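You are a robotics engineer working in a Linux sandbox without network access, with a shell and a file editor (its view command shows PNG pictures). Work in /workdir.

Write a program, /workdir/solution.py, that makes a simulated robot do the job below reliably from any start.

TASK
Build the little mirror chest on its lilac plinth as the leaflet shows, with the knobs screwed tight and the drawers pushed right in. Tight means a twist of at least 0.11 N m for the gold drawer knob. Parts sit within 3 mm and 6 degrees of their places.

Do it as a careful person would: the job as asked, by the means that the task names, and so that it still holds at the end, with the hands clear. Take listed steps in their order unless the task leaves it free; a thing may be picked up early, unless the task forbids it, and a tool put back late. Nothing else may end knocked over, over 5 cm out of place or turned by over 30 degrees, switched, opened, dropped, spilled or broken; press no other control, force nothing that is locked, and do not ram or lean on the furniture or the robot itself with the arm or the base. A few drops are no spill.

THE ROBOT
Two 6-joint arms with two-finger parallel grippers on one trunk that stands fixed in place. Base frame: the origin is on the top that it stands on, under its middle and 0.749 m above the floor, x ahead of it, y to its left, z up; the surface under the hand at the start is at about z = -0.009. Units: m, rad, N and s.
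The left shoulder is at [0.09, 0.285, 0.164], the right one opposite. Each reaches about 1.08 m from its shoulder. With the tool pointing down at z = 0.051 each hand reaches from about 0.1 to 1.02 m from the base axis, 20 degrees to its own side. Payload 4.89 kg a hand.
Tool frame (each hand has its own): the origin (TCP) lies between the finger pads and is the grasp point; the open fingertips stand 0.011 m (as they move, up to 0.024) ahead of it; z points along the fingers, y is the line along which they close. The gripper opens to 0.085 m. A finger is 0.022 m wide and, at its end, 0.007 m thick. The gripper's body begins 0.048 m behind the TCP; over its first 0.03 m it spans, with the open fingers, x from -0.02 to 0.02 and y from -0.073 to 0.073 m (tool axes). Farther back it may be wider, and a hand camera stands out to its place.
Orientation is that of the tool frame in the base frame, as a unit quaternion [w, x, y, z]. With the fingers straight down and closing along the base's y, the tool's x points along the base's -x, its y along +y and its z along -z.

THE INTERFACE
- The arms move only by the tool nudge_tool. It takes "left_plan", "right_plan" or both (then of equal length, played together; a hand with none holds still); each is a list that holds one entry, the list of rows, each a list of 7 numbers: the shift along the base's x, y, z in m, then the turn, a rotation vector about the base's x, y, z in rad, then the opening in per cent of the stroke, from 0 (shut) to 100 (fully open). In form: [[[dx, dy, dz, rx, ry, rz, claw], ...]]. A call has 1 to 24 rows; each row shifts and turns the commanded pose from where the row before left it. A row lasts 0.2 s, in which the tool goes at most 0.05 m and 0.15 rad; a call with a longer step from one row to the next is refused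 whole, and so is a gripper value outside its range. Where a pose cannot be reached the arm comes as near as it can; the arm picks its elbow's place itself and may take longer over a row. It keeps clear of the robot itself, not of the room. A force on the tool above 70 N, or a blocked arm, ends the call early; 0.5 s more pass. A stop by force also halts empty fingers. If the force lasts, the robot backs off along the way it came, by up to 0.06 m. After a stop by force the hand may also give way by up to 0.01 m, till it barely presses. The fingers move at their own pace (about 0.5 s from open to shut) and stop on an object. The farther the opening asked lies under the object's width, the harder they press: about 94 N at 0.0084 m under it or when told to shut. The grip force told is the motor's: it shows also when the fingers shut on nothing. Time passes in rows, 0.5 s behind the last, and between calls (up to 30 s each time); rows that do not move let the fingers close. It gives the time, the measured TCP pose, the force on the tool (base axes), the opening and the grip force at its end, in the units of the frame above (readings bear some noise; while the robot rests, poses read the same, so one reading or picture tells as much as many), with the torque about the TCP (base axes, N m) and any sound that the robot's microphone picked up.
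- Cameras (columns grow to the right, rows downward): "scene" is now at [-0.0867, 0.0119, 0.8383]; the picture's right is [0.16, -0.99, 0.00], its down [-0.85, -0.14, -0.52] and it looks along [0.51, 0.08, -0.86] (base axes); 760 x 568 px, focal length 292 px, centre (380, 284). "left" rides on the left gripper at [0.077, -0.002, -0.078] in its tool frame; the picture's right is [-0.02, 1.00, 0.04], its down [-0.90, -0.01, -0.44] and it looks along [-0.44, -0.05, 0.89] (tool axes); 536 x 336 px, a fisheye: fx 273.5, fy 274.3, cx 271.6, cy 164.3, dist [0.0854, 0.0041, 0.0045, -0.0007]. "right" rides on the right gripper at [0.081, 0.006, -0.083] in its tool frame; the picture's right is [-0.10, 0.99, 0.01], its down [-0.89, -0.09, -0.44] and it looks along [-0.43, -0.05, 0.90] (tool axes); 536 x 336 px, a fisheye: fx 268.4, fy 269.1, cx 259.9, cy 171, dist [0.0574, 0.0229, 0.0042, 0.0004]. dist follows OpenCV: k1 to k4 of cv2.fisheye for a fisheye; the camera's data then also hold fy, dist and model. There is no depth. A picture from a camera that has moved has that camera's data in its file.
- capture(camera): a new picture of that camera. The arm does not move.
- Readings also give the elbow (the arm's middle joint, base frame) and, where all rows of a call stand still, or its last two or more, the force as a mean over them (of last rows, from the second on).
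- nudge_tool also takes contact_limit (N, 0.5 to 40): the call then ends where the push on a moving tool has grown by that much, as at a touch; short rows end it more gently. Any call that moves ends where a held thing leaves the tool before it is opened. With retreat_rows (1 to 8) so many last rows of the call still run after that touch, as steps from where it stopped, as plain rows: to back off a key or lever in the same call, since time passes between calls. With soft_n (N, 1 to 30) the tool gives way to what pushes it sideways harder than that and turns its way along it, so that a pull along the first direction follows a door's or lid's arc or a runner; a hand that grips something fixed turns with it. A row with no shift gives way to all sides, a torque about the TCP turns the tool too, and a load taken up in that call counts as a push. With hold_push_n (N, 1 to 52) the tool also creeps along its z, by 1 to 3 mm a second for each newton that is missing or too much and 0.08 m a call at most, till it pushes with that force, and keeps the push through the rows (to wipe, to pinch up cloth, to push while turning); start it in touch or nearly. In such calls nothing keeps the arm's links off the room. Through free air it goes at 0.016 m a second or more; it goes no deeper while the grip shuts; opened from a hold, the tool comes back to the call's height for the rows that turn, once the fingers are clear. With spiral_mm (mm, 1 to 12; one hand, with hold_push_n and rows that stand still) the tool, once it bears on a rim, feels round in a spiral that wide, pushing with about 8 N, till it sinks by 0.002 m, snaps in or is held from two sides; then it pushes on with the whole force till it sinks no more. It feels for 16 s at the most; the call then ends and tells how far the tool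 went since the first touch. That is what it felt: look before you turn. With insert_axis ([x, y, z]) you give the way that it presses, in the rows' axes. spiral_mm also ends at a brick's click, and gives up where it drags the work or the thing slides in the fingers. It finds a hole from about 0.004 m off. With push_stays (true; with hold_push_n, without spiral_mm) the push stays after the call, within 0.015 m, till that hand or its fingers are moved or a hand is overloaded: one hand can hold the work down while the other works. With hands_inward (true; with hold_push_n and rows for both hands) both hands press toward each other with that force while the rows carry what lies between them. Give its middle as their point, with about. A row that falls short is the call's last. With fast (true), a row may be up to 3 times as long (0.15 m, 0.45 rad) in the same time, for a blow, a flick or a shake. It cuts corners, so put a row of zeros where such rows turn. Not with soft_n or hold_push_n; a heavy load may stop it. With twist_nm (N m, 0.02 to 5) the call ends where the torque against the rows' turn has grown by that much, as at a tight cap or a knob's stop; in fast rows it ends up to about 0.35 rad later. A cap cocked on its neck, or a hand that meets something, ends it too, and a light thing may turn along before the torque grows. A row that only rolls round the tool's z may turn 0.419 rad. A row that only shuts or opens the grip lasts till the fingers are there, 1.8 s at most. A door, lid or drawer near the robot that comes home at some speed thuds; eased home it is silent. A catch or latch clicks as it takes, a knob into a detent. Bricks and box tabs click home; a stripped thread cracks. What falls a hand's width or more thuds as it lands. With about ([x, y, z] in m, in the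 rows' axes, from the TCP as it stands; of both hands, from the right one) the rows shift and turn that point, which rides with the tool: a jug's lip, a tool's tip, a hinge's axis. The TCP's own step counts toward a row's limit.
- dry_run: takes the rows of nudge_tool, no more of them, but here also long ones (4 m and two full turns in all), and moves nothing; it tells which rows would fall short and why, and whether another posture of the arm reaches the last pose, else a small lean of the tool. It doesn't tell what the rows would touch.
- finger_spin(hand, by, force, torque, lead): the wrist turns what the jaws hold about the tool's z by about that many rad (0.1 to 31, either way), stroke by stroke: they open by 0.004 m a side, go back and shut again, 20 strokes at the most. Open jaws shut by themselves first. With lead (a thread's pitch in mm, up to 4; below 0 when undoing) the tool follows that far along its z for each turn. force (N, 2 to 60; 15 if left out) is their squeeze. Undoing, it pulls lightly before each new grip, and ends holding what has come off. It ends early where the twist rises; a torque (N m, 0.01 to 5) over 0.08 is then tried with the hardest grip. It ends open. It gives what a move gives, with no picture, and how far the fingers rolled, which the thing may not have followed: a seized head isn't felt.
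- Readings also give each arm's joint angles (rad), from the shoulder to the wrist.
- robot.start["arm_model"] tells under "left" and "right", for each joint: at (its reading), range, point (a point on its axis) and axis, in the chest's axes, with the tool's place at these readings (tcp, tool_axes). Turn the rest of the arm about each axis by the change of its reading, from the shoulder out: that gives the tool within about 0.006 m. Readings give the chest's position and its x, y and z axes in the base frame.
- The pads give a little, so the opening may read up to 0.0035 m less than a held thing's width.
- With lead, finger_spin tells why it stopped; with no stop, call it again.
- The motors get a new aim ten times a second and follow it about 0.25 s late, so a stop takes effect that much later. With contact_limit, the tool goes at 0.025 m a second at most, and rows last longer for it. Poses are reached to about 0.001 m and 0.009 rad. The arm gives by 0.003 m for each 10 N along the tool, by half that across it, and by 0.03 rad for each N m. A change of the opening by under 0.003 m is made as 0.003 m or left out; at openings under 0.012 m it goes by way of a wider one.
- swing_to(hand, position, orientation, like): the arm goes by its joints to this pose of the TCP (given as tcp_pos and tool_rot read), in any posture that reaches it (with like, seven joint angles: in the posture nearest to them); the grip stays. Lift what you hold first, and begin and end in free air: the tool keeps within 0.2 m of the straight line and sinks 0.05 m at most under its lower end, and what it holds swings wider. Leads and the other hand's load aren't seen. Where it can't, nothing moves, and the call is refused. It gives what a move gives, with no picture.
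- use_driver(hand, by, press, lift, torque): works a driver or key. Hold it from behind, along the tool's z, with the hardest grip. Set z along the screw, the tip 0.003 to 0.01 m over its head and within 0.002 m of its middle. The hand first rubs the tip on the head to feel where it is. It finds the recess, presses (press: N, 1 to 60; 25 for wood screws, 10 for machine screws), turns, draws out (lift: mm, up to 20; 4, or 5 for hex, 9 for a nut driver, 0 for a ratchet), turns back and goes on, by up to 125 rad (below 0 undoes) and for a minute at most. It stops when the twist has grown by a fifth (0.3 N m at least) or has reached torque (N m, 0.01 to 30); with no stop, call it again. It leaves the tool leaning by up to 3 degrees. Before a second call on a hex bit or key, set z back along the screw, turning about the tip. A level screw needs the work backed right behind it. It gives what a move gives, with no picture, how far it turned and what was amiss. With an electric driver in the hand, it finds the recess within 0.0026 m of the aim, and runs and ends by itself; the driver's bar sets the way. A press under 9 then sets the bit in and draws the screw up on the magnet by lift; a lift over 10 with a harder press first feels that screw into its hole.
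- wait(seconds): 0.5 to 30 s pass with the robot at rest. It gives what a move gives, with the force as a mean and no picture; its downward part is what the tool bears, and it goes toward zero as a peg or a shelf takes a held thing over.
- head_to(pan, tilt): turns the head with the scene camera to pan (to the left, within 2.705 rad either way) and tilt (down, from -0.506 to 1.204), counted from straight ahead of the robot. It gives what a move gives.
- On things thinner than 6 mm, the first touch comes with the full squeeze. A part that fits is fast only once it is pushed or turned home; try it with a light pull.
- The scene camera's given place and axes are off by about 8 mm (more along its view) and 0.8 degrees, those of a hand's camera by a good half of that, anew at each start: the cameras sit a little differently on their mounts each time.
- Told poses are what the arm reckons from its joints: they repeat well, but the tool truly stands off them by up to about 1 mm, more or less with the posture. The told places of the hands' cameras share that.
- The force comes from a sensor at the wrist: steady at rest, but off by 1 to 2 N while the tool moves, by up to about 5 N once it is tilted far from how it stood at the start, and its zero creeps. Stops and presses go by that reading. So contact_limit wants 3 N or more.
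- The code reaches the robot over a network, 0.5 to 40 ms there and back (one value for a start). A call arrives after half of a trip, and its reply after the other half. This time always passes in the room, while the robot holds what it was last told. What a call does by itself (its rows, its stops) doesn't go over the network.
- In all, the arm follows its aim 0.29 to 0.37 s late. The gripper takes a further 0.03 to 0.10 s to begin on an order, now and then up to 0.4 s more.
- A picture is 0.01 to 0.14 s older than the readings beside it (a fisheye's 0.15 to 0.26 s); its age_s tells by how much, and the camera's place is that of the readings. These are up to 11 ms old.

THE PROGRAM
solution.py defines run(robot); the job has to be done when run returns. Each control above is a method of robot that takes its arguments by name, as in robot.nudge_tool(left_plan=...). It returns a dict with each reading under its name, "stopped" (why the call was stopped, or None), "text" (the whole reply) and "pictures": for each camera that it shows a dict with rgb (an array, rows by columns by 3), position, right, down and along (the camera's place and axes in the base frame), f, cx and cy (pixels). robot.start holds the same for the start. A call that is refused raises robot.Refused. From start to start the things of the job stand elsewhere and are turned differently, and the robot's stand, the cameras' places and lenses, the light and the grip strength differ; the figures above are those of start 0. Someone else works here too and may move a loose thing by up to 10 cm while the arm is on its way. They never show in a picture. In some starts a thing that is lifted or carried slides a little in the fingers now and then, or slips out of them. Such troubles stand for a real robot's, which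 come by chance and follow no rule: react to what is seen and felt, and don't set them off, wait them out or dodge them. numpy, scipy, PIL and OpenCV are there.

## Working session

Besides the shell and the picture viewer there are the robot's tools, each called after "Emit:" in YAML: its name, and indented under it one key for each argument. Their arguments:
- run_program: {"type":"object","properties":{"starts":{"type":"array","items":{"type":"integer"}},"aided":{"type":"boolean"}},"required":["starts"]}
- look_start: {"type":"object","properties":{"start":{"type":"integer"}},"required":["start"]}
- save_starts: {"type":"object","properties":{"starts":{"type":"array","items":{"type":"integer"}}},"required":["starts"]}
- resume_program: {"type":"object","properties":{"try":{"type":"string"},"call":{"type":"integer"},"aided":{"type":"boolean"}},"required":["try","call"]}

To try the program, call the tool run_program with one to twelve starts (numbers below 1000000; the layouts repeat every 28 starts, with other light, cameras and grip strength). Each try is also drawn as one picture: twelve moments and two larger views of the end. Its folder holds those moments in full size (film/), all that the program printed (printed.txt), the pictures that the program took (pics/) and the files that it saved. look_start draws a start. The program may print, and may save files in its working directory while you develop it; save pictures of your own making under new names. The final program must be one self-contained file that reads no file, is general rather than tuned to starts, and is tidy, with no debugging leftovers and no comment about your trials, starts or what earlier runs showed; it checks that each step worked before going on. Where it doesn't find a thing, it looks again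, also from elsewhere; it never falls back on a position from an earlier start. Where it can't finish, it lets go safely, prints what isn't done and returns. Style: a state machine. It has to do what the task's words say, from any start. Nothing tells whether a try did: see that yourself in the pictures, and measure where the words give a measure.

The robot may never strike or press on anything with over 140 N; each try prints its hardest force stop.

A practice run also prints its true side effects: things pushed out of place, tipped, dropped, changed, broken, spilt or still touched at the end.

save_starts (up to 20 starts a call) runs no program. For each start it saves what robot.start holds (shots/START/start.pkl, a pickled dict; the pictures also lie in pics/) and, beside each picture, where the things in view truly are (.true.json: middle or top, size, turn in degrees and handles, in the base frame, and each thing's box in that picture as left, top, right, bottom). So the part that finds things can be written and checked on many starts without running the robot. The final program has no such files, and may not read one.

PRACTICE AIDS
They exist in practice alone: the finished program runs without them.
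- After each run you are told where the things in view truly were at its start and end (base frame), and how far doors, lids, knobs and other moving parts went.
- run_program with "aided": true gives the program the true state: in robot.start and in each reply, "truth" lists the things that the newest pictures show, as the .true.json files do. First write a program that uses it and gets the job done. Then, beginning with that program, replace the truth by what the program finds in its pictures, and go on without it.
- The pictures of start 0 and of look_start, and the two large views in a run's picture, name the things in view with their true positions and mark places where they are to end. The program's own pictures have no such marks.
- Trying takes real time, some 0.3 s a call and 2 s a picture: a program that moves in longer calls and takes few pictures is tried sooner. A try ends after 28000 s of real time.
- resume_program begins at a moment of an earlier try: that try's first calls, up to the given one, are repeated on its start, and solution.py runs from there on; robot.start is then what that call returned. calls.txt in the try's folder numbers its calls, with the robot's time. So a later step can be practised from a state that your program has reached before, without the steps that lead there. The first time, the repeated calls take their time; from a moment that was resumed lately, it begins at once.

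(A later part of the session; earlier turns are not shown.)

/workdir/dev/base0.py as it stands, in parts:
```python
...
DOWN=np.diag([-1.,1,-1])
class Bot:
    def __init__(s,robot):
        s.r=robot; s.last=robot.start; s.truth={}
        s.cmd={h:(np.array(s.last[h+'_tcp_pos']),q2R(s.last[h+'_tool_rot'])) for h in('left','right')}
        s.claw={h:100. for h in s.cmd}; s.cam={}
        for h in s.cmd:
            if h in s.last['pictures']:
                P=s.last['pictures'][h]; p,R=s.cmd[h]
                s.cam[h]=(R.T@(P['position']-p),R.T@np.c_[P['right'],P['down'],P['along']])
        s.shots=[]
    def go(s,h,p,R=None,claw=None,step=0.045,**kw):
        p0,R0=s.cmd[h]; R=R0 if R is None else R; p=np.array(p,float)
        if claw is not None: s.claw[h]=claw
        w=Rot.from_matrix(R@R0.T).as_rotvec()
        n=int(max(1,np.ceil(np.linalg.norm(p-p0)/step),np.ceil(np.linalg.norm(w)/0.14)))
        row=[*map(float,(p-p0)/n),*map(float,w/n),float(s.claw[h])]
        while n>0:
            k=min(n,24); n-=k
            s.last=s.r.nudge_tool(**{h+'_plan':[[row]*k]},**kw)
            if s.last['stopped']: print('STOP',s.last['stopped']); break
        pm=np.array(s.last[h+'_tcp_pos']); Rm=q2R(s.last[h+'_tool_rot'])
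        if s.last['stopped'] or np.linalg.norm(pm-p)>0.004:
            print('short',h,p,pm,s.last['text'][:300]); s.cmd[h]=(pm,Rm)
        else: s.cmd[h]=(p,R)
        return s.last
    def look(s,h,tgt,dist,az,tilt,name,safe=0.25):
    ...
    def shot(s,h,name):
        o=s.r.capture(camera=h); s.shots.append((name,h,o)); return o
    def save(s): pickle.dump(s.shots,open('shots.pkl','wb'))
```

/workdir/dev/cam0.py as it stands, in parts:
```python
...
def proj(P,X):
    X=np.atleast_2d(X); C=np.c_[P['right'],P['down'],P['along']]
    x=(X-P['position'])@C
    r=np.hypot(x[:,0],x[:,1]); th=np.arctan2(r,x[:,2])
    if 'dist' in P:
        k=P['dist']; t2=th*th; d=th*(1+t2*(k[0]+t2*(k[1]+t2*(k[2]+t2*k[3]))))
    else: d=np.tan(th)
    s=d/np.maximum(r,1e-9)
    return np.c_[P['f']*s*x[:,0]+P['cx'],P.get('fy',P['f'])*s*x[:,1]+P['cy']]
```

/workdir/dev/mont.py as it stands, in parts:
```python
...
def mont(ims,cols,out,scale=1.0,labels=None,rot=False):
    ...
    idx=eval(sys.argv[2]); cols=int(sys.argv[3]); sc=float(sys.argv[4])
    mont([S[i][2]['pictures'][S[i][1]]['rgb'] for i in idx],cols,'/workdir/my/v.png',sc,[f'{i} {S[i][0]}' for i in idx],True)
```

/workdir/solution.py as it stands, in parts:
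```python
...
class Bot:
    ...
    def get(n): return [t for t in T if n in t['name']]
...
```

View /workdir/my/v.png

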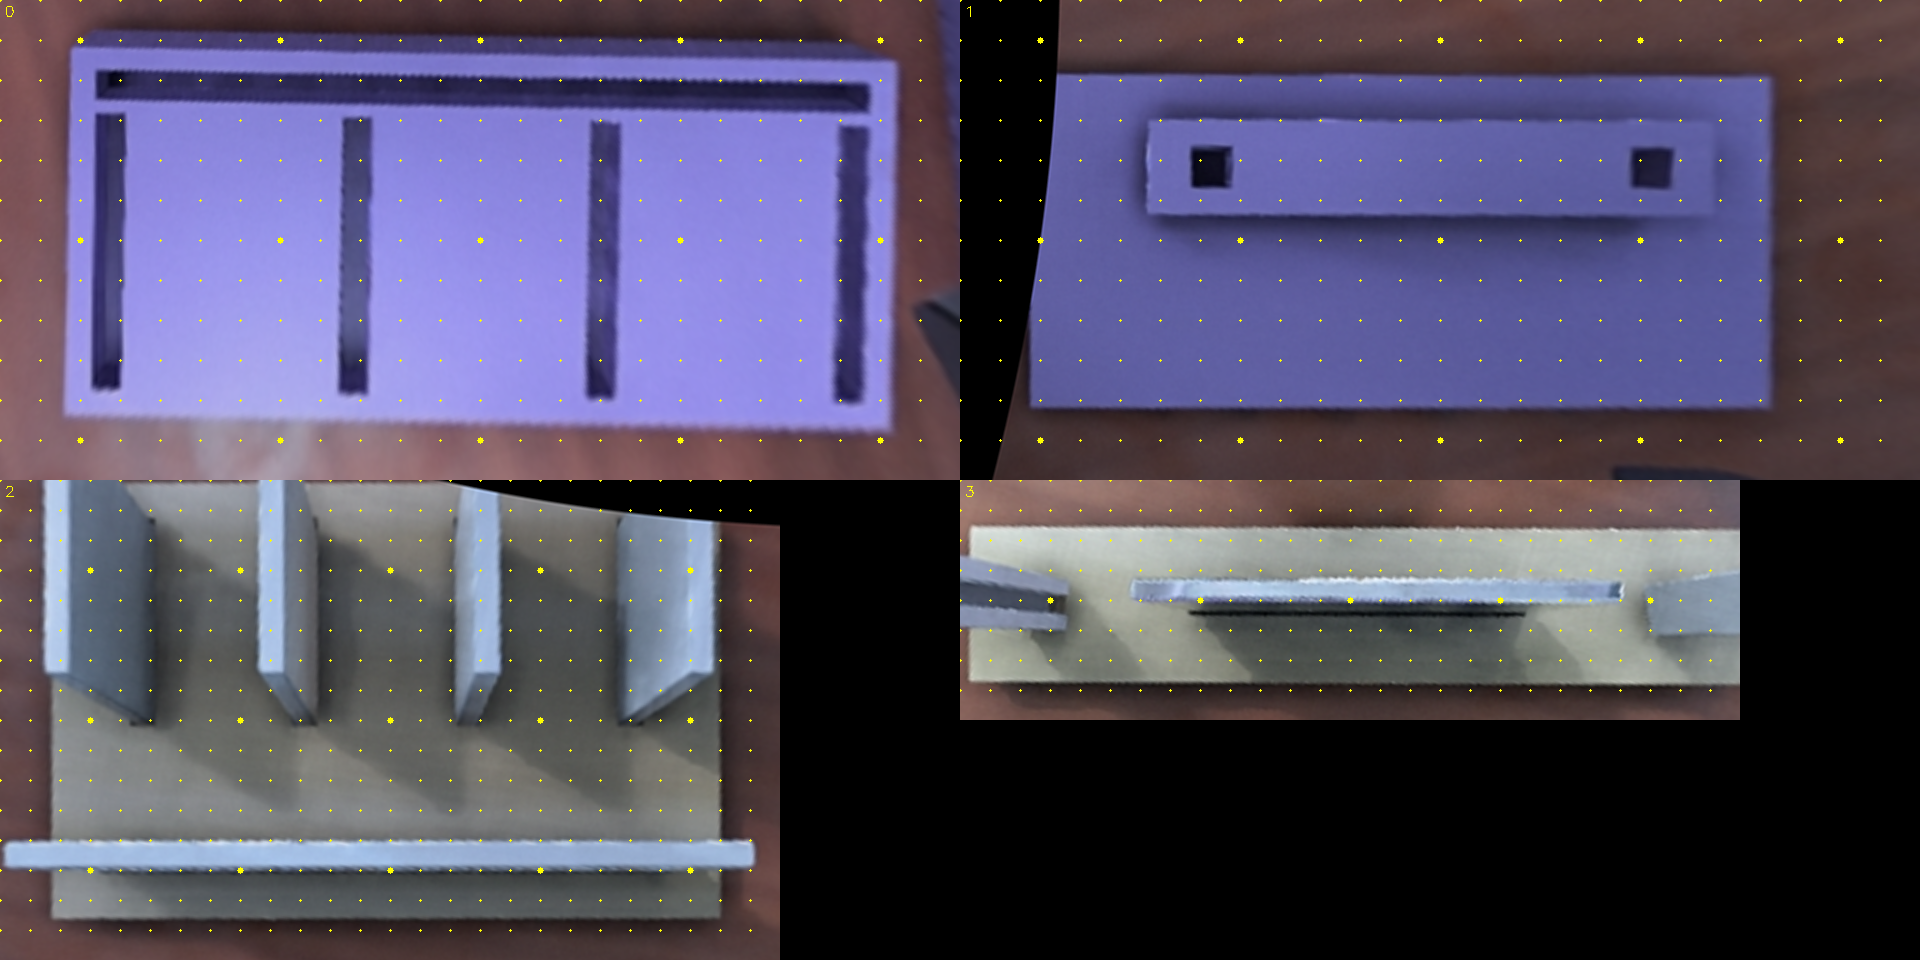

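```bash
mkdir -p /workdir/src && cd /workdir && cat > dev/core0.py <<'EOF'
import itertools
import cv2
import numpy as np
from scipy.spatial.transform import Rotation

MM = 0.001
EX, EY, EZ = np.eye(3)

def unit(v):
    v = np.asarray(v, float)
    return v / np.maximum(np.linalg.norm(v, axis=-1, keepdims=True), 1e-12)
def turn(vector): return Rotation.from_rotvec(vector).as_matrix()
def turn_vector(m): return Rotation.from_matrix(m[:3,:3]).as_rotvec()
def pose(position=(0,0,0), axes=np.eye(3)):
    T = np.eye(4); T[:3,:3] = axes; T[:3,3] = position; return T
def inv(T): return pose(-T[:3,:3].T @ T[:3,3], T[:3,:3].T)
def apply(T, X): return np.asarray(X) @ T[:3,:3].T + T[:3,3]

def box(col, x, y, z, round=False):
    r=[(-a/2,a/2) if np.isscalar(a) else a for a in (x,y,z)]
    return (col, np.array(r,float).T*MM, round)

class Shape:
    def __init__(self, solids, scale, step=3*MM):
        self.col=[s[0] for s in solids]
        self.bounds=np.array([s[1] for s in solids])*scale
        self.round=np.array([s[2] for s in solids])
        self.hollow=np.array([c=='hole' for c in self.col])
        pts,dirs,outs,own,frac=[],[],[],[],[]
        for b,(lo,hi) in enumerate(self.bounds):
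            if self.col[b]=='pink': continue
            if self.round[b]:
                n=max(8,int(np.pi*(hi[0]-lo[0])/step)); a=np.arange(n)*2*np.pi/n
                rad=np.c_[np.cos(a),np.sin(a),0*a]
                for e in (0,1):
                    frac.append(rad/2+[.5,.5,e]); dirs.append(np.cross(EZ,rad)); outs.append(np.stack([rad,np.tile(EZ,(n,1))],1)); own+= [b]*n
                continue
            for k in range(3):
                i,j=(k+1)%3,(k+2)%3
                n=max(1,int(round((hi[k]-lo[k])/step)))
                for e,f in itertools.product((0,1),repeat=2):
                    F=np.zeros((n,3)); F[:,k]=(np.arange(n)+.5)/n; F[:,i]=e; F[:,j]=f
                    frac.append(F); dirs.append(np.tile(np.eye(3)[k],(n,1))); outs.append(np.tile(np.eye(3)[[i,j]],(n,1,1))); own+=[b]*n
        frac,dirs,outs,own=np.vstack(frac),np.vstack(dirs),np.vstack(outs),np.array(own)
        pts=self.bounds[own,0]+frac*(self.bounds[own,1]-self.bounds[own,0])
        quad=np.einsum('qa,nai->nqi',np.array([[1,1],[1,-1],[-1,-1],[-1,1]]),outs)
        probe=(pts[:,None]+quad*0.05*MM).reshape(-1,3)
        ins=self.inside(probe)
        full=(ins[:,~self.hollow].any(1)&~ins[:,self.hollow].any(1)).reshape(-1,4)
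        keep=full.sum(1)%2==1
        self.pts,self.dirs,self.own,self.frac=pts[keep],dirs[keep],own[keep],frac[keep]
        self.outs=unit((quad*~full[...,None]).sum(1)[keep]); self.convex=(full.sum(1)==1)[keep]
    def inside(self,X):
        c=self.bounds.mean(1); h=(self.bounds[:,1]-self.bounds[:,0])/2
        u=np.abs(X[:,None]-c)/h
        return (u.max(2)<1)&(~self.round|(np.hypot(u[...,0],u[...,1])<1))
    def hit(self,eye,X):
        """fraction of the way from eye to X at which each solid is entered (inf if not)"""
        c=self.bounds.mean(1); h=(self.bounds[:,1]-self.bounds[:,0])/2
        o=(eye-c)/h; d=(X-eye)[:,None]/h; d=np.where(np.abs(d)<1e-9,1e-9,d)
        t0,t1=(-np.sign(d)-o)/d,(np.sign(d)-o)/d
        near,far=t0.max(2),t1.min(2)
        if self.round.any():
            a=(d[...,:2]**2).sum(2); b=(d[...,:2]*o[:,:2]).sum(2); q=b*b-a*((o[:,:2]**2).sum(1)-1)
            root=np.sign(q)*np.sqrt(np.abs(q))
            near=np.where(self.round,np.maximum(near,(-b-root)/a),near); far=np.where(self.round,np.minimum(far,(-b+root)/a),far)
        return np.where((near<far)&(far>0)&~self.hollow,near,np.inf)

class Thing:
    def __init__(s,solids,scale,T): s.solids=solids; s.scale=scale; s.shape=Shape(solids,scale); s.T=T
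    def hides(s,eye,X):
        I=inv(s.T); return s.shape.hit(apply(I,eye),apply(I,X)).min(1)<1

def tip(w): return 0.011+np.sqrt(0.0575**2-(0.037-(0.0854-w)/2)**2)-0.044
def fingers(w,m=1.0):
    t=tip(w)/MM; w=w/MM/2
    return [box('black',22+2*m,sorted((s*(w-m/2),s*(w+9+m))),(t-38,t+m)) for s in(1,-1)]+[box('black',28+2*m,sorted((s*(w+1),s*(w+16+m))),(t-45,t-12)) for s in(1,-1)]+[box('black',42,sorted((s*min(w+2,10),s*(w+34))),(-70,t-36)) for s in(1,-1)]

class View:
    def __init__(s,reply,hand,mounts):
        P=reply['pictures'][hand]; s.P=P; s.hand=hand; s.mounts=mounts
        s.rgb=P['rgb']; s.img=P['rgb'].astype(np.float32)
        U,_,V=np.linalg.svd(np.c_[P['right'],P['down'],P['along']])
        s.told=pose(P['position'],U@V); s.blind=[]
        if hand+'_tcp_pos' in reply:
            q=reply[hand+'_tool_rot']; s.tool=pose(reply[hand+'_tcp_pos'],Rotation.from_quat([*q[1:],q[0]]).as_matrix())
            s.blind=[Thing(fingers(reply[hand+'_grip_width']),1,s.tool)]
    @property
    def T(s): return s.told@s.mounts[s.hand]
    def project(s,X):
        P=s.P; x=apply(inv(s.T),X)
        r=np.hypot(x[...,0],x[...,1]); th=np.arctan2(r,x[...,2])
        if 'dist' in P:
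            k=P['dist']; th=np.minimum(th,1.5); t2=th*th; d=th*(1+t2*(k[0]+t2*(k[1]+t2*(k[2]+t2*k[3]))))
        else: d=np.tan(np.minimum(th,1.5))
        return x[...,:2]*(d/np.maximum(r,1e-9))[...,None]*[P['f'],P.get('fy',P['f'])]+[P['cx']-.5,P['cy']-.5]
    def shows(s,X,things,m=3):
        u=s.project(X); h,w=s.rgb.shape[:2]
        ok=(u[:,0]>m)&(u[:,1]>m)&(u[:,0]<w-1-m)&(u[:,1]<h-1-m)
        for t in [*things,*s.blind]:
            if ok.any(): ok[ok]=~t.hides(s.T[:3,3],X[ok])
        return ok
    def sample(s,img,u):
        sh=u.shape[:-1]; u=u.astype(np.float32).reshape(sh[0],-1,2)
        return cv2.remap(img,u,None,cv2.INTER_CUBIC,borderMode=cv2.BORDER_REPLICATE).reshape(*sh,-1)

def match(view,thing,others,reach):
    sh=thing.shape; X=apply(thing.T,sh.pts)
    idx=np.flatnonzero(view.shows(apply(thing.T,sh.pts+sh.outs*0.02*MM),[thing,*others])&sh.convex)
    if len(idx)==0: return None
    X=X[idx]; u=view.project(X)
    J=np.stack([(view.project(X+e*1e-5)-u)/1e-5 for e in np.eye(3)],2)
    t=unit(np.einsum('nij,nj->ni',J,sh.dirs[idx]@thing.T[:3,:3].T)); n=np.c_[-t[:,1],t[:,0]]
    g=np.einsum('ni,nij->nj',n,J)
    off=np.arange(-reach-1,reach+1.01,.5)
    prof=view.sample(view.img,u[:,None,None]+off[None,:,None,None]*n[:,None,None]+np.array([-1.5,-.5,.5,1.5])[None,None,:,None]*t[:,None,None]).mean(2)
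    e=np.linalg.norm(prof[:,2:]-prof[:,:-2],axis=2); off=off[1:-1]
    mid=e[:,1:-1]; peak=(mid>=e[:,:-2])&(mid>e[:,2:])
    at=off[1:-1]+.25*(e[:,2:]-e[:,:-2])/np.maximum(2*mid-e[:,2:]-e[:,:-2],1e-6)
    at=np.where(peak,at,0)
    val=np.where(peak,mid/(mid+12)*np.exp(-.5*(at/(.6*reach))**2),0)
    k=val.argmax(1); r=np.arange(len(k))
    st=np.where(val[r,k]>0,mid[r,k],0)
    return dict(idx=idx,X=X,u=u,n=n,g=g,d=at[r,k],w=st**2/(st**2+12**2),view=view,thing=thing)

def draw(view,things,k=2,ms=()):
    im=cv2.resize(view.rgb,None,fx=k,fy=k,interpolation=cv2.INTER_CUBIC)
    for t in things:
        X=apply(t.T,t.shape.pts); ok=view.shows(apply(t.T,t.shape.pts+t.shape.outs*0.02*MM),things)
        for u in view.project(X[ok]): cv2.circle(im,tuple(np.round(((u+.5)*k-.5)*8).astype(int)),6,(0,255,0),-1,cv2.LINE_AA,3)
    return im

def fit(things,views,dofs,others=(),reaches=(8,6,4,3,2,2),calib=False,scale=False,verbose=False):
    """dofs: list per thing of indices into (vx,vy,vz,wx,wy,wz) in the thing's own axes"""
    hands=sorted({v.hand for v in views}) if calib else []
    N=6*len(things)+6*len(hands)+1
    for reach in reaches:
        A,D,W,ms=[],[],[],[]
        for i,t in enumerate(things):
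            for v in views:
                m=match(v,t,[o for o in [*things,*others] if o is not t],reach)
                if m is None: continue
                ms.append(m); a=np.zeros((len(m['d']),N))
                g=m['g']@t.T[:3,:3]; x=t.shape.pts[m['idx']]
                a[:,6*i:6*i+6]=np.c_[g,np.cross(x,g)]; a[:,-1]=(g*x).sum(1)
                if calib:
                    g=m['g']@v.T[:3,:3]; x=apply(inv(v.T),m['X']); j=6*len(things)+6*hands.index(v.hand)
                    a[:,j:j+6]=-np.c_[g,np.cross(x,g)]
                A.append(a); D.append(m['d']); W.append(m['w'])
        A,D,W=np.vstack(A),np.hstack(D),np.hstack(W)
        sig=np.full(N,1e-9)
        for i,d in enumerate(dofs):
            for k in d: sig[6*i+k]=0.003 if k<3 else 0.05
        for j in range(len(hands)): sig[6*len(things)+6*j:][:6]=[.003]*3+[.01]*3
        if scale: sig[-1]=.02
        x=np.zeros(N)
        for c in (reach,reach/2,reach/3,reach/4,reach/5):
            w=W/(1+((D-A@x)/c)**2)**2
            x=sig*np.linalg.solve((A*sig).T@(A*sig*w[:,None])+np.eye(N),(A*sig).T@(w*D))
        for i,t in enumerate(things):
            t.T=t.T@pose(x[6*i:6*i+3],turn(x[6*i+3:6*i+6]))
            if scale: t.scale*=1+x[-1]; t.shape=Shape(t.solids,t.scale)
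        for j,h in enumerate(hands):
            y=x[6*len(things)+6*j:][:6]; views[0].mounts[h]=views[0].mounts[h]@pose(y[:3],turn(y[3:]))
        r=D-A@x
        if verbose: print(reach,len(D),'support %.2f'%np.mean(W*(np.abs(r)<1)),'rms %.2f'%np.sqrt((w*r*r).sum()/w.sum()))
    return ms
def show(T): return np.round(T[:3,3]*1000,2).tolist(),np.round(Rotation.from_matrix(T[:3,:3]).as_euler('xyz',degrees=True),2).tolist()

def PLINTH(): return [box('lilac',210,94,(0,16)),box('hole',196.4,(33.3,40.7),(5,17))]+[box('hole',(x-3.7,x+3.7),(-40.7,29.7),(5,17)) for x in(-94.5,-31.5,31.5,94.5)]
def LONG(): return [box('white',196,7,(0,57))]
def SHORT(): return [box('white',7,70,(0,57))]
def TOP(): return [box('lilac',210,94,(0,10)),box('lilac',144,(8,32),(10,26))]+[box('hole',(x-5.2,x+5.2),(14.8,25.2),(15,27)) for x in(-56,56)]
def RAIL(): return [box('lilac',140,18,(0,14)),box('pink',32,8,(14,41.6))]
def DRAWER(): return [box('wood',52,40,(0,66)),box('white',54,44,(66,72)),box('steel',5,5,(72,80),True)]
def POST(): return [box('white',16,16,(10,84)),box('hole',(2,9),5.6,(9,85)),box('wood',(-5.5,1.5),7,(84,91)),box('wood',10,10,(0,10))]
def PANE(): return [box('mirror',107,5,(0,71))]
def KNOB(): return [box('gold',20.7,20.7,(7,18),True),box('gold',13,13,(0,7),True)]
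EOF
cat > dev/meas1.py <<'EOF'
import sys; sys.path.insert(0,'/workdir/dev')
from core0 import *; from mont import mont; import pickle
S=pickle.load(open('/workdir/runs/005_start23/shots.pkl','rb'))
print(list(S[0][2]))
mounts={h:np.eye(4) for h in('left','right')}
V=[View(o,h,mounts) for n,h,o in S]
s=0.197/0.21
def th(sol,x,y,z,yaw): return Thing(sol,s,pose([x,y,z],turn(EZ*np.radians(yaw))))
pl=th(PLINTH(),.295,.048,-.002,-19)
vs=[V[i] for i in(0,1,2,3,12,13,16,17,18,19,20,27,22)]
ms=fit([pl],vs,[(0,1,2,5)],reaches=(14,12,10,8,8,6,6,4,3,2,2,2),calib=True,scale=True,verbose=True)
print(show(pl.T),pl.scale*210,{h:show(m) for h,m in mounts.items()})
for m in ms: print(m['view'].hand,len(m['d']),'%.2f %.2f'%(np.mean(np.abs(m['d'])<1),np.median(np.abs(m['d']))))
mont([draw(V[i],[pl],2) for i in(0,2,19,20)],2,'/workdir/my/v.png',1,rot=True)
pickle.dump((mounts,pl.T,pl.scale),open('/workdir/my/cal23.pkl','wb'))
EOF
time python3 dev/meas1.py
```

```text
['stopped', 'text', 'taken', 'truth', 'pictures']
14 2603 support 0.53 rms 1.06
12 2603 support 0.60 rms 0.88
10 2611 support 0.60 rms 0.77
8 2611 support 0.63 rms 0.66
8 2611 support 0.62 rms 0.67
6 2609 support 0.65 rms 0.55
6 2640 support 0.65 rms 0.55
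4 2640 support 0.66 rms 0.42
3 2640 support 0.66 rms 0.33
2 2639 support 0.67 rms 0.23
2 2639 support 0.67 rms 0.23
2 2640 support 0.66 rms 0.22
([294.85, 46.65, -3.77], [-0.0, -0.0, -19.37]) 196.71588345369526 {'left': ([0.14, -0.06, -1.43], [0.1, -0.05, -0.22]), 'right': ([-3.89, 1.91, -1.46], [0.85, 0.35, -0.51])}
left 188 0.97 0.15
left 191 0.96 0.40
left 266 0.74 0.62
left 266 0.91 0.41
left 207 0.94 0.27
left 154 0.73 0.45
left 113 0.75 0.22
left 60 1.00 0.11
left 204 0.69 0.65
right 300 0.85 0.34
right 174 0.80 0.40
right 217 0.71 0.53
right 300 0.73 0.51
real	0m1.113s
user	0m1.059s
sys	0m0.180s
```

View /workdir/my/v.png

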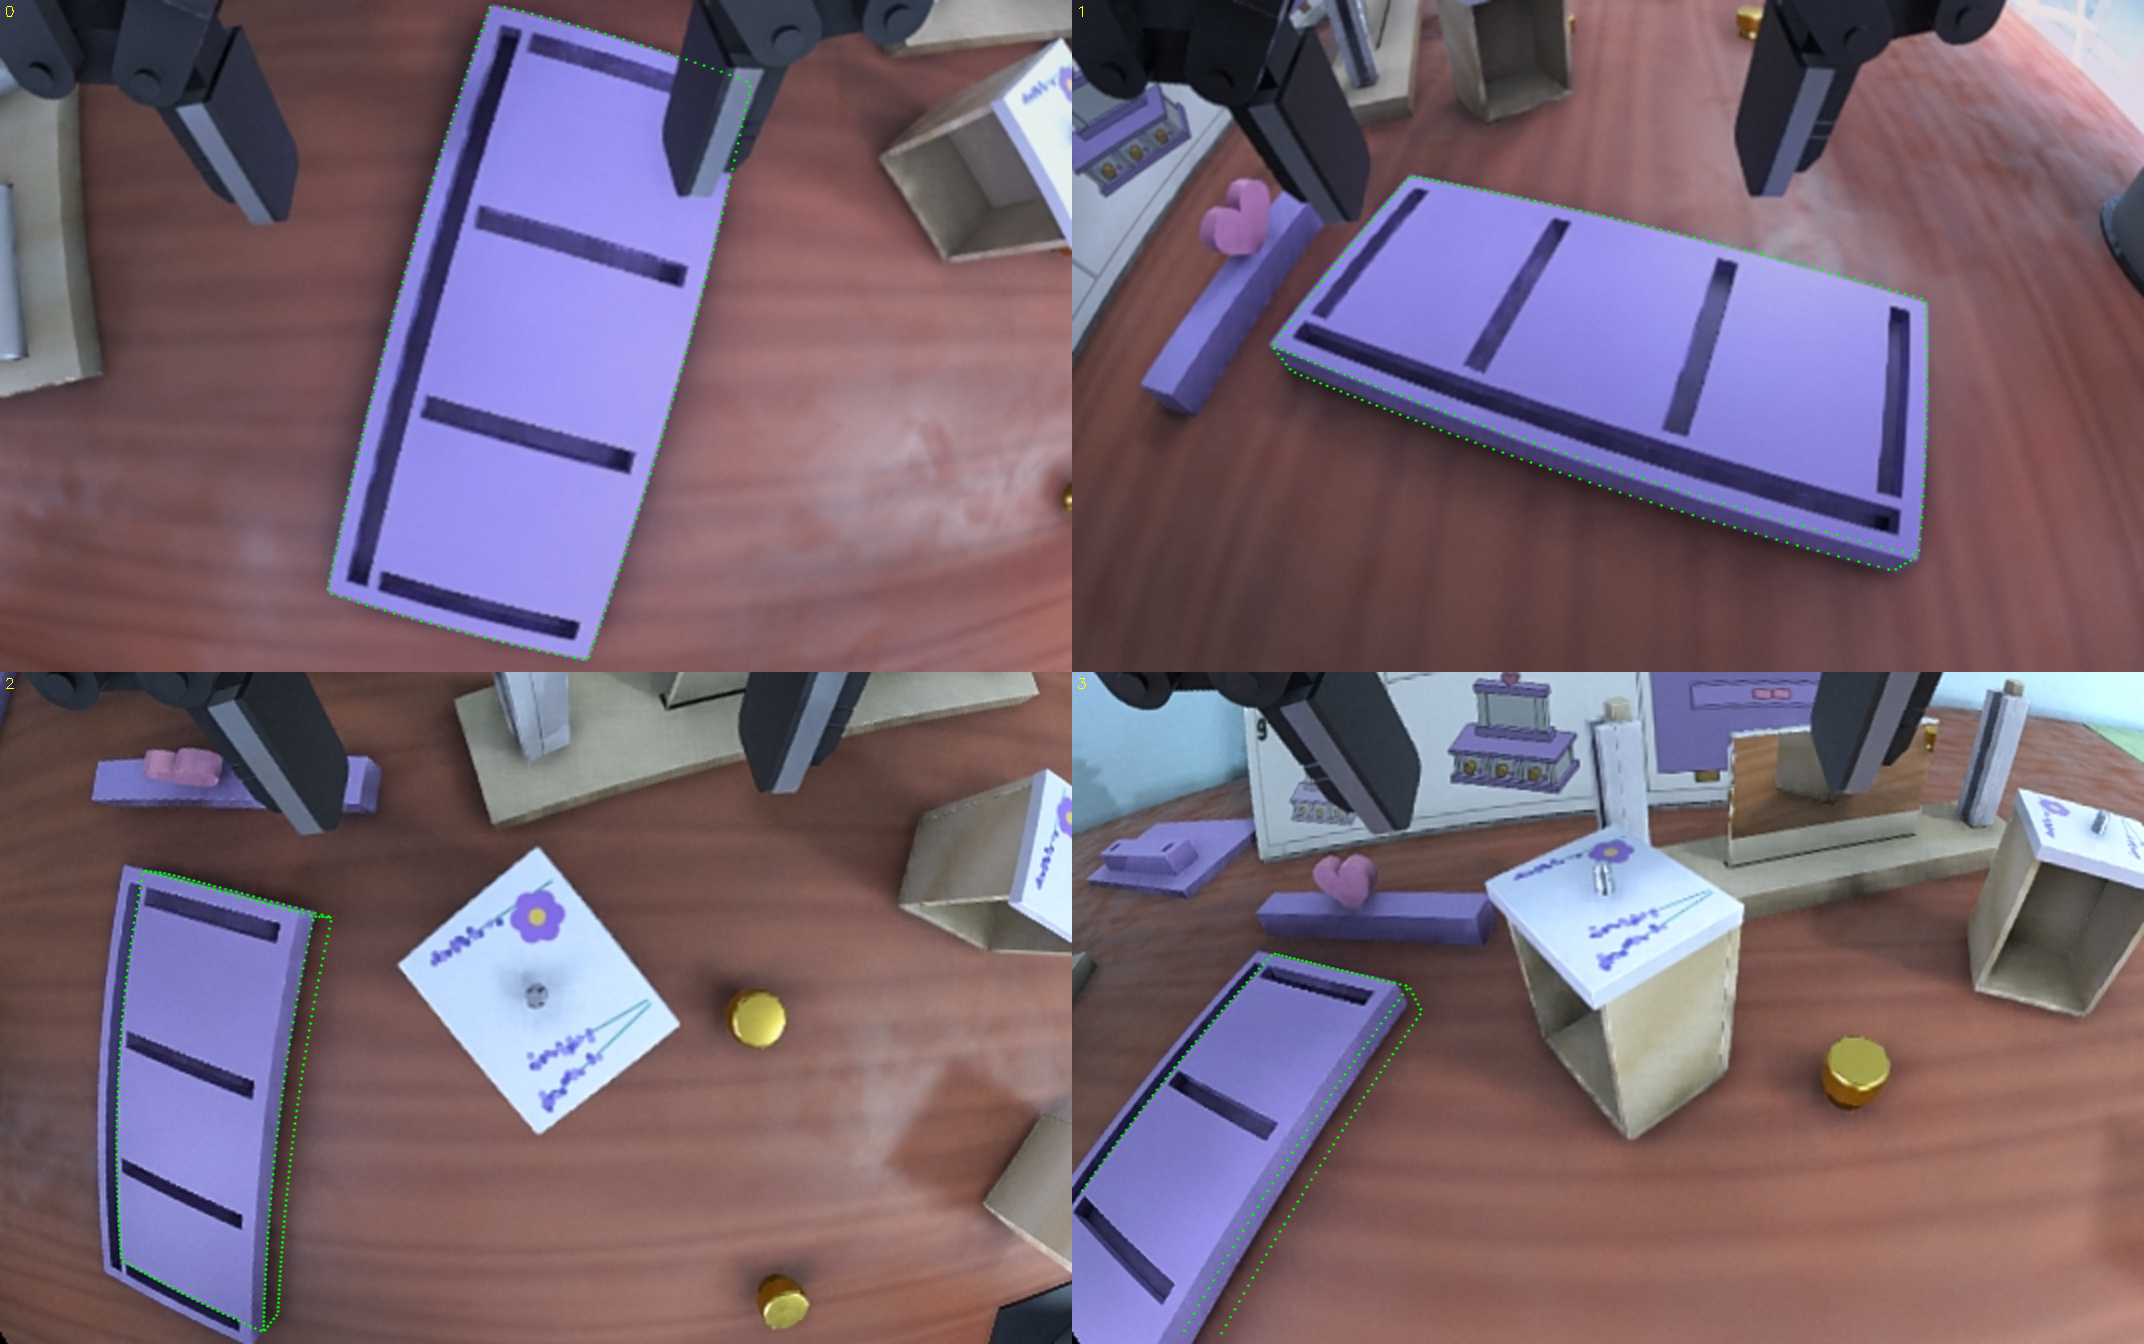

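```bash
cd /workdir; python3 - <<'EOF'
import re
s=open('dev/base0.py').read()
s=s.replace("o=s.r.capture(camera=h); s.shots","o={**s.last,**s.r.capture(camera=h)}; s.shots")
s=s.replace("print('short',h,p,pm,s.last['text'][:300])","print('short',h,np.round(p,4),pm)")
open('dev/base0.py','w').write(s)
s=open('dev/core0.py').read()
s=s.replace("(5,17)","(5,16)").replace("(15,27)","(15,26)").replace("box('hole',(2,9),5.6,(9,85))","box('hole',(2,8),5.6,(10,84))")
open('dev/core0.py','w').write(s)
EOF
cat dev/base0.py > solution.py; cat >> solution.py <<'EOF'
def run(robot):
    b=Bot(robot)
    T=robot.start['truth']
    def get(n): return [t for t in T if n in t['name']]
    b.go('right',[0.35,-0.3,0.3])
    for h,sg in(('left',-1),('right',1)):
        c=np.array(get('plinth')[0]['centre'])
        for k,(az,tilt,d) in enumerate(((0,0,.2),(0,-.4,.2),(0,.3,.2),(0,0,.3),(-.8,0,.2),(.8,0,.2),(1.57,0,.2),(1.57,-.4,.22),(1.57,.3,.2),(2.3,0,.2),(3.1,0,.2),(3.1,-.3,.2),(1.57,0,.3))):
            b.look(h,c,d,az*sg,tilt,'cal',safe=0.2 if k==0 else 0)
        b.go(h,[0.35,-.3*sg,0.3],DOWN)
        L=(('chest top',0.17,0),('long',0.17,0),('short',0.17,2),('rail',0.17,0)) if h=='left' else (('floral',0.18,0),('post',0.18,0),('post',0.18,1),('pane',0.18,0),('knob',0.14,0))
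        for n,d,i in L:
            for k,(az,tilt) in enumerate(((0,-0.1),(0,0.3),(-1.0,0.2),(1.5,0.3))):
                b.look(h,get(n)[i]['centre'],d,az*sg,tilt,n,safe=0.2 if k==0 else 0)
        b.go(h,b.cmd[h][0]+[0,0,.15]); b.go(h,[0.35,-.3*sg,0.3],DOWN)
    for c in (100,70,50,30,10,0):
        o=b.go('left',b.cmd['left'][0],claw=c); print(c,o['left_grip_width'],o['left_grip_force'],o['time']); b.shot('left','claw')
    b.save()
EOF
```

```text
(no output)
```

Emit:
run_program:
  starts: [2]
  aided: true

```text
start 2: the program ran to its end; ended at 191 s after 165 calls; force stops 0; side effects: none; picture: runs/006_start2/film.png
truly, at the start (base frame, m): lilac chest plinth middle [0.326, 0.119, 0.002], turned -90.0 degrees; short chest wall middle [0.299, 0.434, 0.026], turned 95.0 degrees; short chest wall middle [0.304, 0.383, 0.026], turned 95.0 degrees; short chest wall middle [0.309, 0.331, 0.026], turned 95.0 degrees; short chest wall middle [0.314, 0.279, 0.026], turned 95.0 degrees; long chest wall middle [0.382, 0.364, 0.026], turned 95.0 degrees; lilac chest top middle [0.515, 0.45, 0.007], turned 175.0 degrees; floral chest drawer middle [0.322, -0.08, 0.032], turned 87.0 degrees; floral chest drawer middle [0.316, -0.153, 0.032], turned -71.0 degrees; floral chest drawer middle [0.216, -0.277, 0.032], turned -4.0 degrees; grooved mirror post middle [0.45, -0.023, 0.042], turned -113.0 degrees; grooved mirror post middle [0.397, -0.201, 0.042], turned -12.0 degrees; acrylic mirror pane middle [0.423, -0.112, 0.033], turned 74.0 degrees; lilac heart rail middle [0.451, 0.295, 0.014], turned 92.0 degrees; gold drawer knob middle [0.173, 0.051, 0.003], turned 168.0 degrees; gold drawer knob middle [0.253, -0.135, 0.003],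 turned -154.0 degrees
truly, at the end (base frame, m): lilac chest plinth middle [0.326, 0.119, 0.002], turned -90.0 degrees; short chest wall middle [0.299, 0.434, 0.026], turned 95.0 degrees; short chest wall middle [0.304, 0.383, 0.026], turned 95.0 degrees; short chest wall middle [0.309, 0.331, 0.026], turned 95.0 degrees; short chest wall middle [0.314, 0.279, 0.026], turned 95.0 degrees; long chest wall middle [0.382, 0.364, 0.026], turned 95.0 degrees; lilac chest top middle [0.515, 0.45, 0.007], turned 175.0 degrees; floral chest drawer middle [0.322, -0.08, 0.032], turned 87.0 degrees; floral chest drawer middle [0.316, -0.153, 0.032], turned -71.0 degrees; floral chest drawer middle [0.216, -0.277, 0.032], turned -4.0 degrees; grooved mirror post middle [0.45, -0.023, 0.042], turned -113.0 degrees; grooved mirror post middle [0.397, -0.201, 0.042], turned -12.0 degrees; acrylic mirror pane middle [0.423, -0.112, 0.033], turned 74.0 degrees; lilac heart rail middle [0.451, 0.295, 0.014], turned 92.0 degrees; gold drawer knob middle [0.173, 0.051, 0.003], turned 168.0 degrees; gold drawer knob middle [0.253, -0.135, 0.003], turned -154.0 degrees
short left [0.4623 0.2808 0.0881] [0.4658 0.2791 0.0871]
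short right [0.3439 0.1494 0.1192] [0.3437 0.1302 0.1124]
short right [ 0.4314 -0.1275  0.2   ] [ 0.4282 -0.1256  0.2017]
100 0.0853 0.1 185.4
70 0.0592 0.0 186.4
50 0.0425 0.1 187.5
30 0.0251 0.1 188.5
10 0.0087 0.0 189.6
0 0.0 42.7 190.7
```

```bash
cd /workdir; cat >> dev/core0.py <<'EOF'

def profiles(view,thing,others,reach):
    sh=thing.shape; X=apply(thing.T,sh.pts)
    idx=np.flatnonzero(view.shows(apply(thing.T,sh.pts+sh.outs*0.02*MM),[thing,*others])&sh.convex)
    if len(idx)==0: return None
    X=X[idx]; u=view.project(X)
    J=np.stack([(view.project(X+e*1e-5)-u)/1e-5 for e in np.eye(3)],2)
    t=unit(np.einsum('nij,nj->ni',J,sh.dirs[idx]@thing.T[:3,:3].T)); n=np.c_[-t[:,1],t[:,0]]
    g=np.einsum('ni,nij->nj',n,J)@thing.T[:3,:3]
    off=np.arange(-reach-1,reach+1.01,1)
    prof=view.sample(view.img,u[:,None,None]+off[None,:,None,None]*n[:,None,None]+np.array([-2.5,-1.5,-.5,.5,1.5,2.5])[None,None,:,None]*t[:,None,None]).mean(2)
    e=np.linalg.norm(prof[:,2:]-prof[:,:-2],axis=2)
    return np.c_[g,np.cross(sh.pts[idx],g)],e/(e+20)
def snap(thing,views,others=(),r=0.008,a=0.03,z=0.0,reach=24):
    P=[p for p in (profiles(v,thing,others,reach) for v in views) if p]
    A=np.vstack([p[0] for p in P]); E=np.vstack([p[1] for p in P])
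    k=np.random.default_rng(0).permutation(len(A))[:300]; A,E=A[k],E[k]
    G=np.array(list(itertools.product(np.arange(-r,r+1e-9,.001),np.arange(-r,r+1e-9,.001),np.arange(-z,z+1e-9,.002),[0],[0],np.linspace(-a,a,5))))
    sc=E[np.arange(len(A)),np.clip(np.rint(G@A.T).astype(int)+reach,0,2*reach)].mean(1)
    x=G[sc.argmax()]; thing.T=thing.T@pose(x[:3],turn(x[3:]))
EOF
cat > dev/meas2.py <<'EOF'
import sys; sys.path.insert(0,'/workdir/dev')
from core0 import *; from mont import mont; import pickle
from scipy.optimize import least_squares
S=pickle.load(open('/workdir/runs/006_start2/shots.pkl','rb'))
mounts={h:np.eye(4) for h in('left','right')}
V=[View(o,h,mounts) for n,h,o in S]
s=0.195/0.21
def th(sol,x,y,z,yaw): return Thing(sol,s,pose([x,y,z],turn(EZ*np.radians(yaw))))
def tw(x): return pose(x[:3],turn(x[3:6]))
for h in mounts:
    vs=[v for v,(n,hh,o) in zip(V,S) if n=='cal' and hh==h]; Ts=[]
    for v in vs:
        pl=th(PLINTH(),.326,.119,-.005,-90); snap(pl,[v],z=.006); fit([pl],[v],[range(6)],reaches=(4,3,2,2)); Ts.append(inv(v.told)@pl.T)
    T0=th(PLINTH(),.326,.119,-.005,-90).T
    def res(x):
        E=[inv(T0@tw(x[6:]))@v.told@tw(x)@T for v,T in zip(vs,Ts)]
        return np.concatenate([np.r_[e[:3,3]*1000,turn_vector(e)*100] for e in E])
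    x=least_squares(res,np.zeros(12)).x
    mounts[h]=tw(x); pl.T=T0@tw(x[6:]); print(h,show(mounts[h]),show(pl.T))
    ms=fit([pl],vs,[range(6)],reaches=(4,3,2,2,2),calib=True,scale=True,verbose=True)
    print(h,show(mounts[h]),show(pl.T),pl.scale*210); s=pl.scale
    for v in vs:
        p=Thing(PLINTH(),pl.scale,pl.T.copy()); m=fit([p],[v],[range(6)],reaches=(3,2,2))[0]; print(show(p.T),'%.2f'%np.median(np.abs(m['d'])),show(inv(v.tool)@v.told))
pickle.dump((mounts,pl.T,pl.scale),open('/workdir/my/cal2.pkl','wb'))
EOF
time python3 dev/meas2.py
```

```text
left ([0.71, 2.92, -0.72], [-0.43, 0.29, 0.17]) ([326.08, 119.99, -5.49], [-0.09, 0.21, -89.59])
4 6971 support 0.82 rms 0.38
3 6986 support 0.81 rms 0.32
2 6991 support 0.81 rms 0.24
2 6991 support 0.81 rms 0.24
2 6991 support 0.81 rms 0.24
left ([0.68, 2.22, -0.85], [-0.59, 0.27, -0.01]) ([326.01, 119.93, -5.81], [-0.01, -0.01, -89.53]) 195.2367152911409
([326.55, 119.95, -7.0], [0.27, -0.02, -89.47]) 0.20 ([79.56, 3.5, -77.33], [-26.35, 4.37, 90.54])
([325.66, 119.76, -5.42], [-0.68, 0.15, -89.49]) 0.21 ([79.48, 3.43, -77.34], [-26.34, 4.33, 90.46])
([326.16, 120.45, -4.97], [0.92, 0.12, -89.39]) 0.16 ([79.6, 3.35, -77.1], [-26.41, 4.38, 90.63])
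([326.06, 120.03, -5.82], [-0.13, 0.26, -89.4]) 0.19 ([79.34, 3.09, -77.28], [-26.27, 4.38, 90.5])
([326.71, 119.14, -6.18], [0.21, 0.12, -88.94]) 0.19 ([79.35, 2.85, -77.37], [-26.36, 4.4, 90.51])
([325.96, 119.85, -5.96], [0.11, -0.02, -89.59]) 0.13 ([79.4, 2.99, -76.91], [-26.32, 4.39, 90.49])
([325.57, 119.79, -5.69], [-0.21, 0.09, -89.84]) 0.20 ([79.4, 3.17, -77.22], [-26.33, 4.2, 90.44])
([326.1, 119.91, -5.48], [0.29, 0.1, -89.44]) 0.19 ([79.45, 3.22, -76.85], [-26.39, 4.17, 90.55])
([326.28, 120.19, -5.03], [0.09, -0.24, -89.46]) 0.23 ([79.18, 3.47, -77.59], [-26.29, 4.28, 90.61])
([326.51, 119.86, -5.63], [-1.1, 0.37, -89.79]) 0.15 ([79.38, 2.93, -77.01], [-26.43, 4.24, 90.55])
([325.95, 119.9, -5.84], [-0.49, 0.2, -89.88]) 0.22 ([79.58, 3.13, -76.96], [-26.42, 4.33, 90.48])
([325.79, 120.05, -5.61], [-0.07, 0.2, -89.46]) 0.20 ([79.43, 3.19, -77.02], [-26.5, 4.25, 90.57])
([325.48, 120.53, -5.17], [-0.34, 0.23, -88.66]) 0.21 ([79.5, 3.22, -76.89], [-26.34, 4.24, 90.5])
right ([-0.77, 2.86, 2.38], [-0.06, -0.8, -0.06]) ([326.33, 119.91, -5.2], [-0.07, 0.11, -89.74])
4 7060 support 0.89 rms 0.37
3 7087 support 0.88 rms 0.32
2 7087 support 0.87 rms 0.25
2 7086 support 0.87 rms 0.24
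2 7084 support 0.87 rms 0.24
right ([-1.03, 1.62, 2.01], [-0.4, -0.72, -0.01]) ([326.41, 119.8, -4.8], [-0.74, 0.29, -89.68]) 195.04398539372949
([326.13, 120.22, -4.61], [0.6, 0.25, -89.73]) 0.20 ([79.95, 4.6, -77.04], [-26.53, 0.72, 83.65])
([326.95, 119.35, -4.58], [0.11, 0.03, -89.74]) 0.18 ([79.49, 4.53, -77.19], [-26.53, 0.69, 83.65])
([326.95, 119.7, -5.29], [-0.49, 0.36, -89.41]) 0.25 ([79.52, 4.34, -77.15], [-26.42, 0.72, 83.58])
([325.7, 119.61, -4.65], [0.04, 0.15, -89.72]) 0.19 ([79.58, 4.72, -77.29], [-26.37, 0.61, 83.67])
([326.03, 120.66, -4.77], [0.27, 0.13, -89.9]) 0.15 ([79.58, 4.11, -77.24], [-26.38, 0.61, 83.53])
([326.5, 119.84, -5.21], [0.75, 0.27, -89.74]) 0.22 ([79.57, 4.58, -76.85], [-26.61, 0.68, 83.67])
([326.45, 119.76, -4.62], [-0.27, 0.35, -89.58]) 0.19 ([79.78, 4.95, -77.19], [-26.59, 0.6, 83.73])
([326.59, 119.83, -4.69], [-0.43, 0.57, -89.68]) 0.19 ([79.79, 4.28, -77.4], [-26.61, 0.74, 83.58])
([326.31, 120.29, -4.8], [-0.34, 0.59, -89.81]) 0.19 ([79.25, 4.43, -76.62], [-26.63, 0.71, 83.61])
([326.63, 119.89, -4.3], [-0.51, 0.13, -89.78]) 0.19 ([79.69, 4.4, -76.99], [-26.67, 0.68, 83.71])
([326.73, 119.65, -4.87], [-0.25, 0.25, -89.5]) 0.26 ([79.43, 4.59, -77.18], [-26.56, 0.53, 83.71])
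([326.59, 119.61, -4.55], [-0.59, 0.2, -89.74]) 0.21 ([79.51, 4.69, -77.13], [-26.59, 0.65, 83.69])
([325.19, 119.76, -4.16], [-0.61, 0.26, -90.09]) 0.16 ([79.62, 4.45, -77.01], [-26.65, 0.75, 83.62])
real	0m3.580s
user	0m4.695s
sys	0m0.435s
```

```bash
cd /workdir; sed -i 's/o={\*\*s.last,\*\*s.r.capture(camera=h)}; s.shots/s.last=s.r.wait(seconds=1.0); o={**s.last,**s.r.capture(camera=h)}; s.shots/' dev/base0.py solution.py; grep -n "wait" solution.py
```

```text
44:        s.last=s.r.wait(seconds=1.0); o={**s.last,**s.r.capture(camera=h)}; s.shots.append((name,h,o)); return o
```

Emit:
run_program:
  starts: [2]
  aided: true

```text
start 2: the program ran to its end; ended at 295 s after 233 calls; force stops 0; side effects: none; picture: runs/007_start2/film.png
truly, at the start (base frame, m): lilac chest plinth middle [0.326, 0.119, 0.002], turned -90.0 degrees; short chest wall middle [0.299, 0.434, 0.026], turned 95.0 degrees; short chest wall middle [0.304, 0.383, 0.026], turned 95.0 degrees; short chest wall middle [0.309, 0.331, 0.026], turned 95.0 degrees; short chest wall middle [0.314, 0.279, 0.026], turned 95.0 degrees; long chest wall middle [0.382, 0.364, 0.026], turned 95.0 degrees; lilac chest top middle [0.515, 0.45, 0.007], turned 175.0 degrees; floral chest drawer middle [0.322, -0.08, 0.032], turned 87.0 degrees; floral chest drawer middle [0.316, -0.153, 0.032], turned -71.0 degrees; floral chest drawer middle [0.216, -0.277, 0.032], turned -4.0 degrees; grooved mirror post middle [0.45, -0.023, 0.042], turned -113.0 degrees; grooved mirror post middle [0.397, -0.201, 0.042], turned -12.0 degrees; acrylic mirror pane middle [0.423, -0.112, 0.033], turned 74.0 degrees; lilac heart rail middle [0.451, 0.295, 0.014], turned 92.0 degrees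; gold drawer knob middle [0.173, 0.051, 0.003], turned 168.0 degrees; gold drawer knob middle [0.253, -0.135, 0.003], turned -154.0 degrees
truly, at the end (base frame, m): lilac chest plinth middle [0.326, 0.119, 0.002], turned -90.0 degrees; short chest wall middle [0.299, 0.434, 0.026], turned 95.0 degrees; short chest wall middle [0.304, 0.383, 0.026], turned 95.0 degrees; short chest wall middle [0.309, 0.331, 0.026], turned 95.0 degrees; short chest wall middle [0.314, 0.279, 0.026], turned 95.0 degrees; long chest wall middle [0.382, 0.364, 0.026], turned 95.0 degrees; lilac chest top middle [0.515, 0.45, 0.007], turned 175.0 degrees; floral chest drawer middle [0.322, -0.08, 0.032], turned 87.0 degrees; floral chest drawer middle [0.316, -0.153, 0.032], turned -71.0 degrees; floral chest drawer middle [0.216, -0.277, 0.032], turned -4.0 degrees; grooved mirror post middle [0.45, -0.023, 0.042], turned -113.0 degrees; grooved mirror post middle [0.397, -0.201, 0.042], turned -12.0 degrees; acrylic mirror pane middle [0.423, -0.112, 0.033], turned 74.0 degrees; lilac heart rail middle [0.451, 0.295, 0.014], turned 92.0 degrees; gold drawer knob middle [0.173, 0.051, 0.003], turned 168.0 degrees; gold drawer knob middle [0.253, -0.135, 0.003], turned -154.0 degrees
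short left [0.457  0.278  0.0881] [0.4608 0.2757 0.0875]
short right [0.3439 0.1494 0.1192] [0.3433 0.1303 0.1125]
short right [ 0.4367 -0.1378  0.2   ] [ 0.4341 -0.1363  0.2029]
100 0.0853 0.1 280.6
70 0.0592 0.0 283.4
50 0.0425 0.1 286.0
30 0.0251 0.0 288.6
10 0.0087 0.1 291.1
0 0.0 42.2 293.7
```

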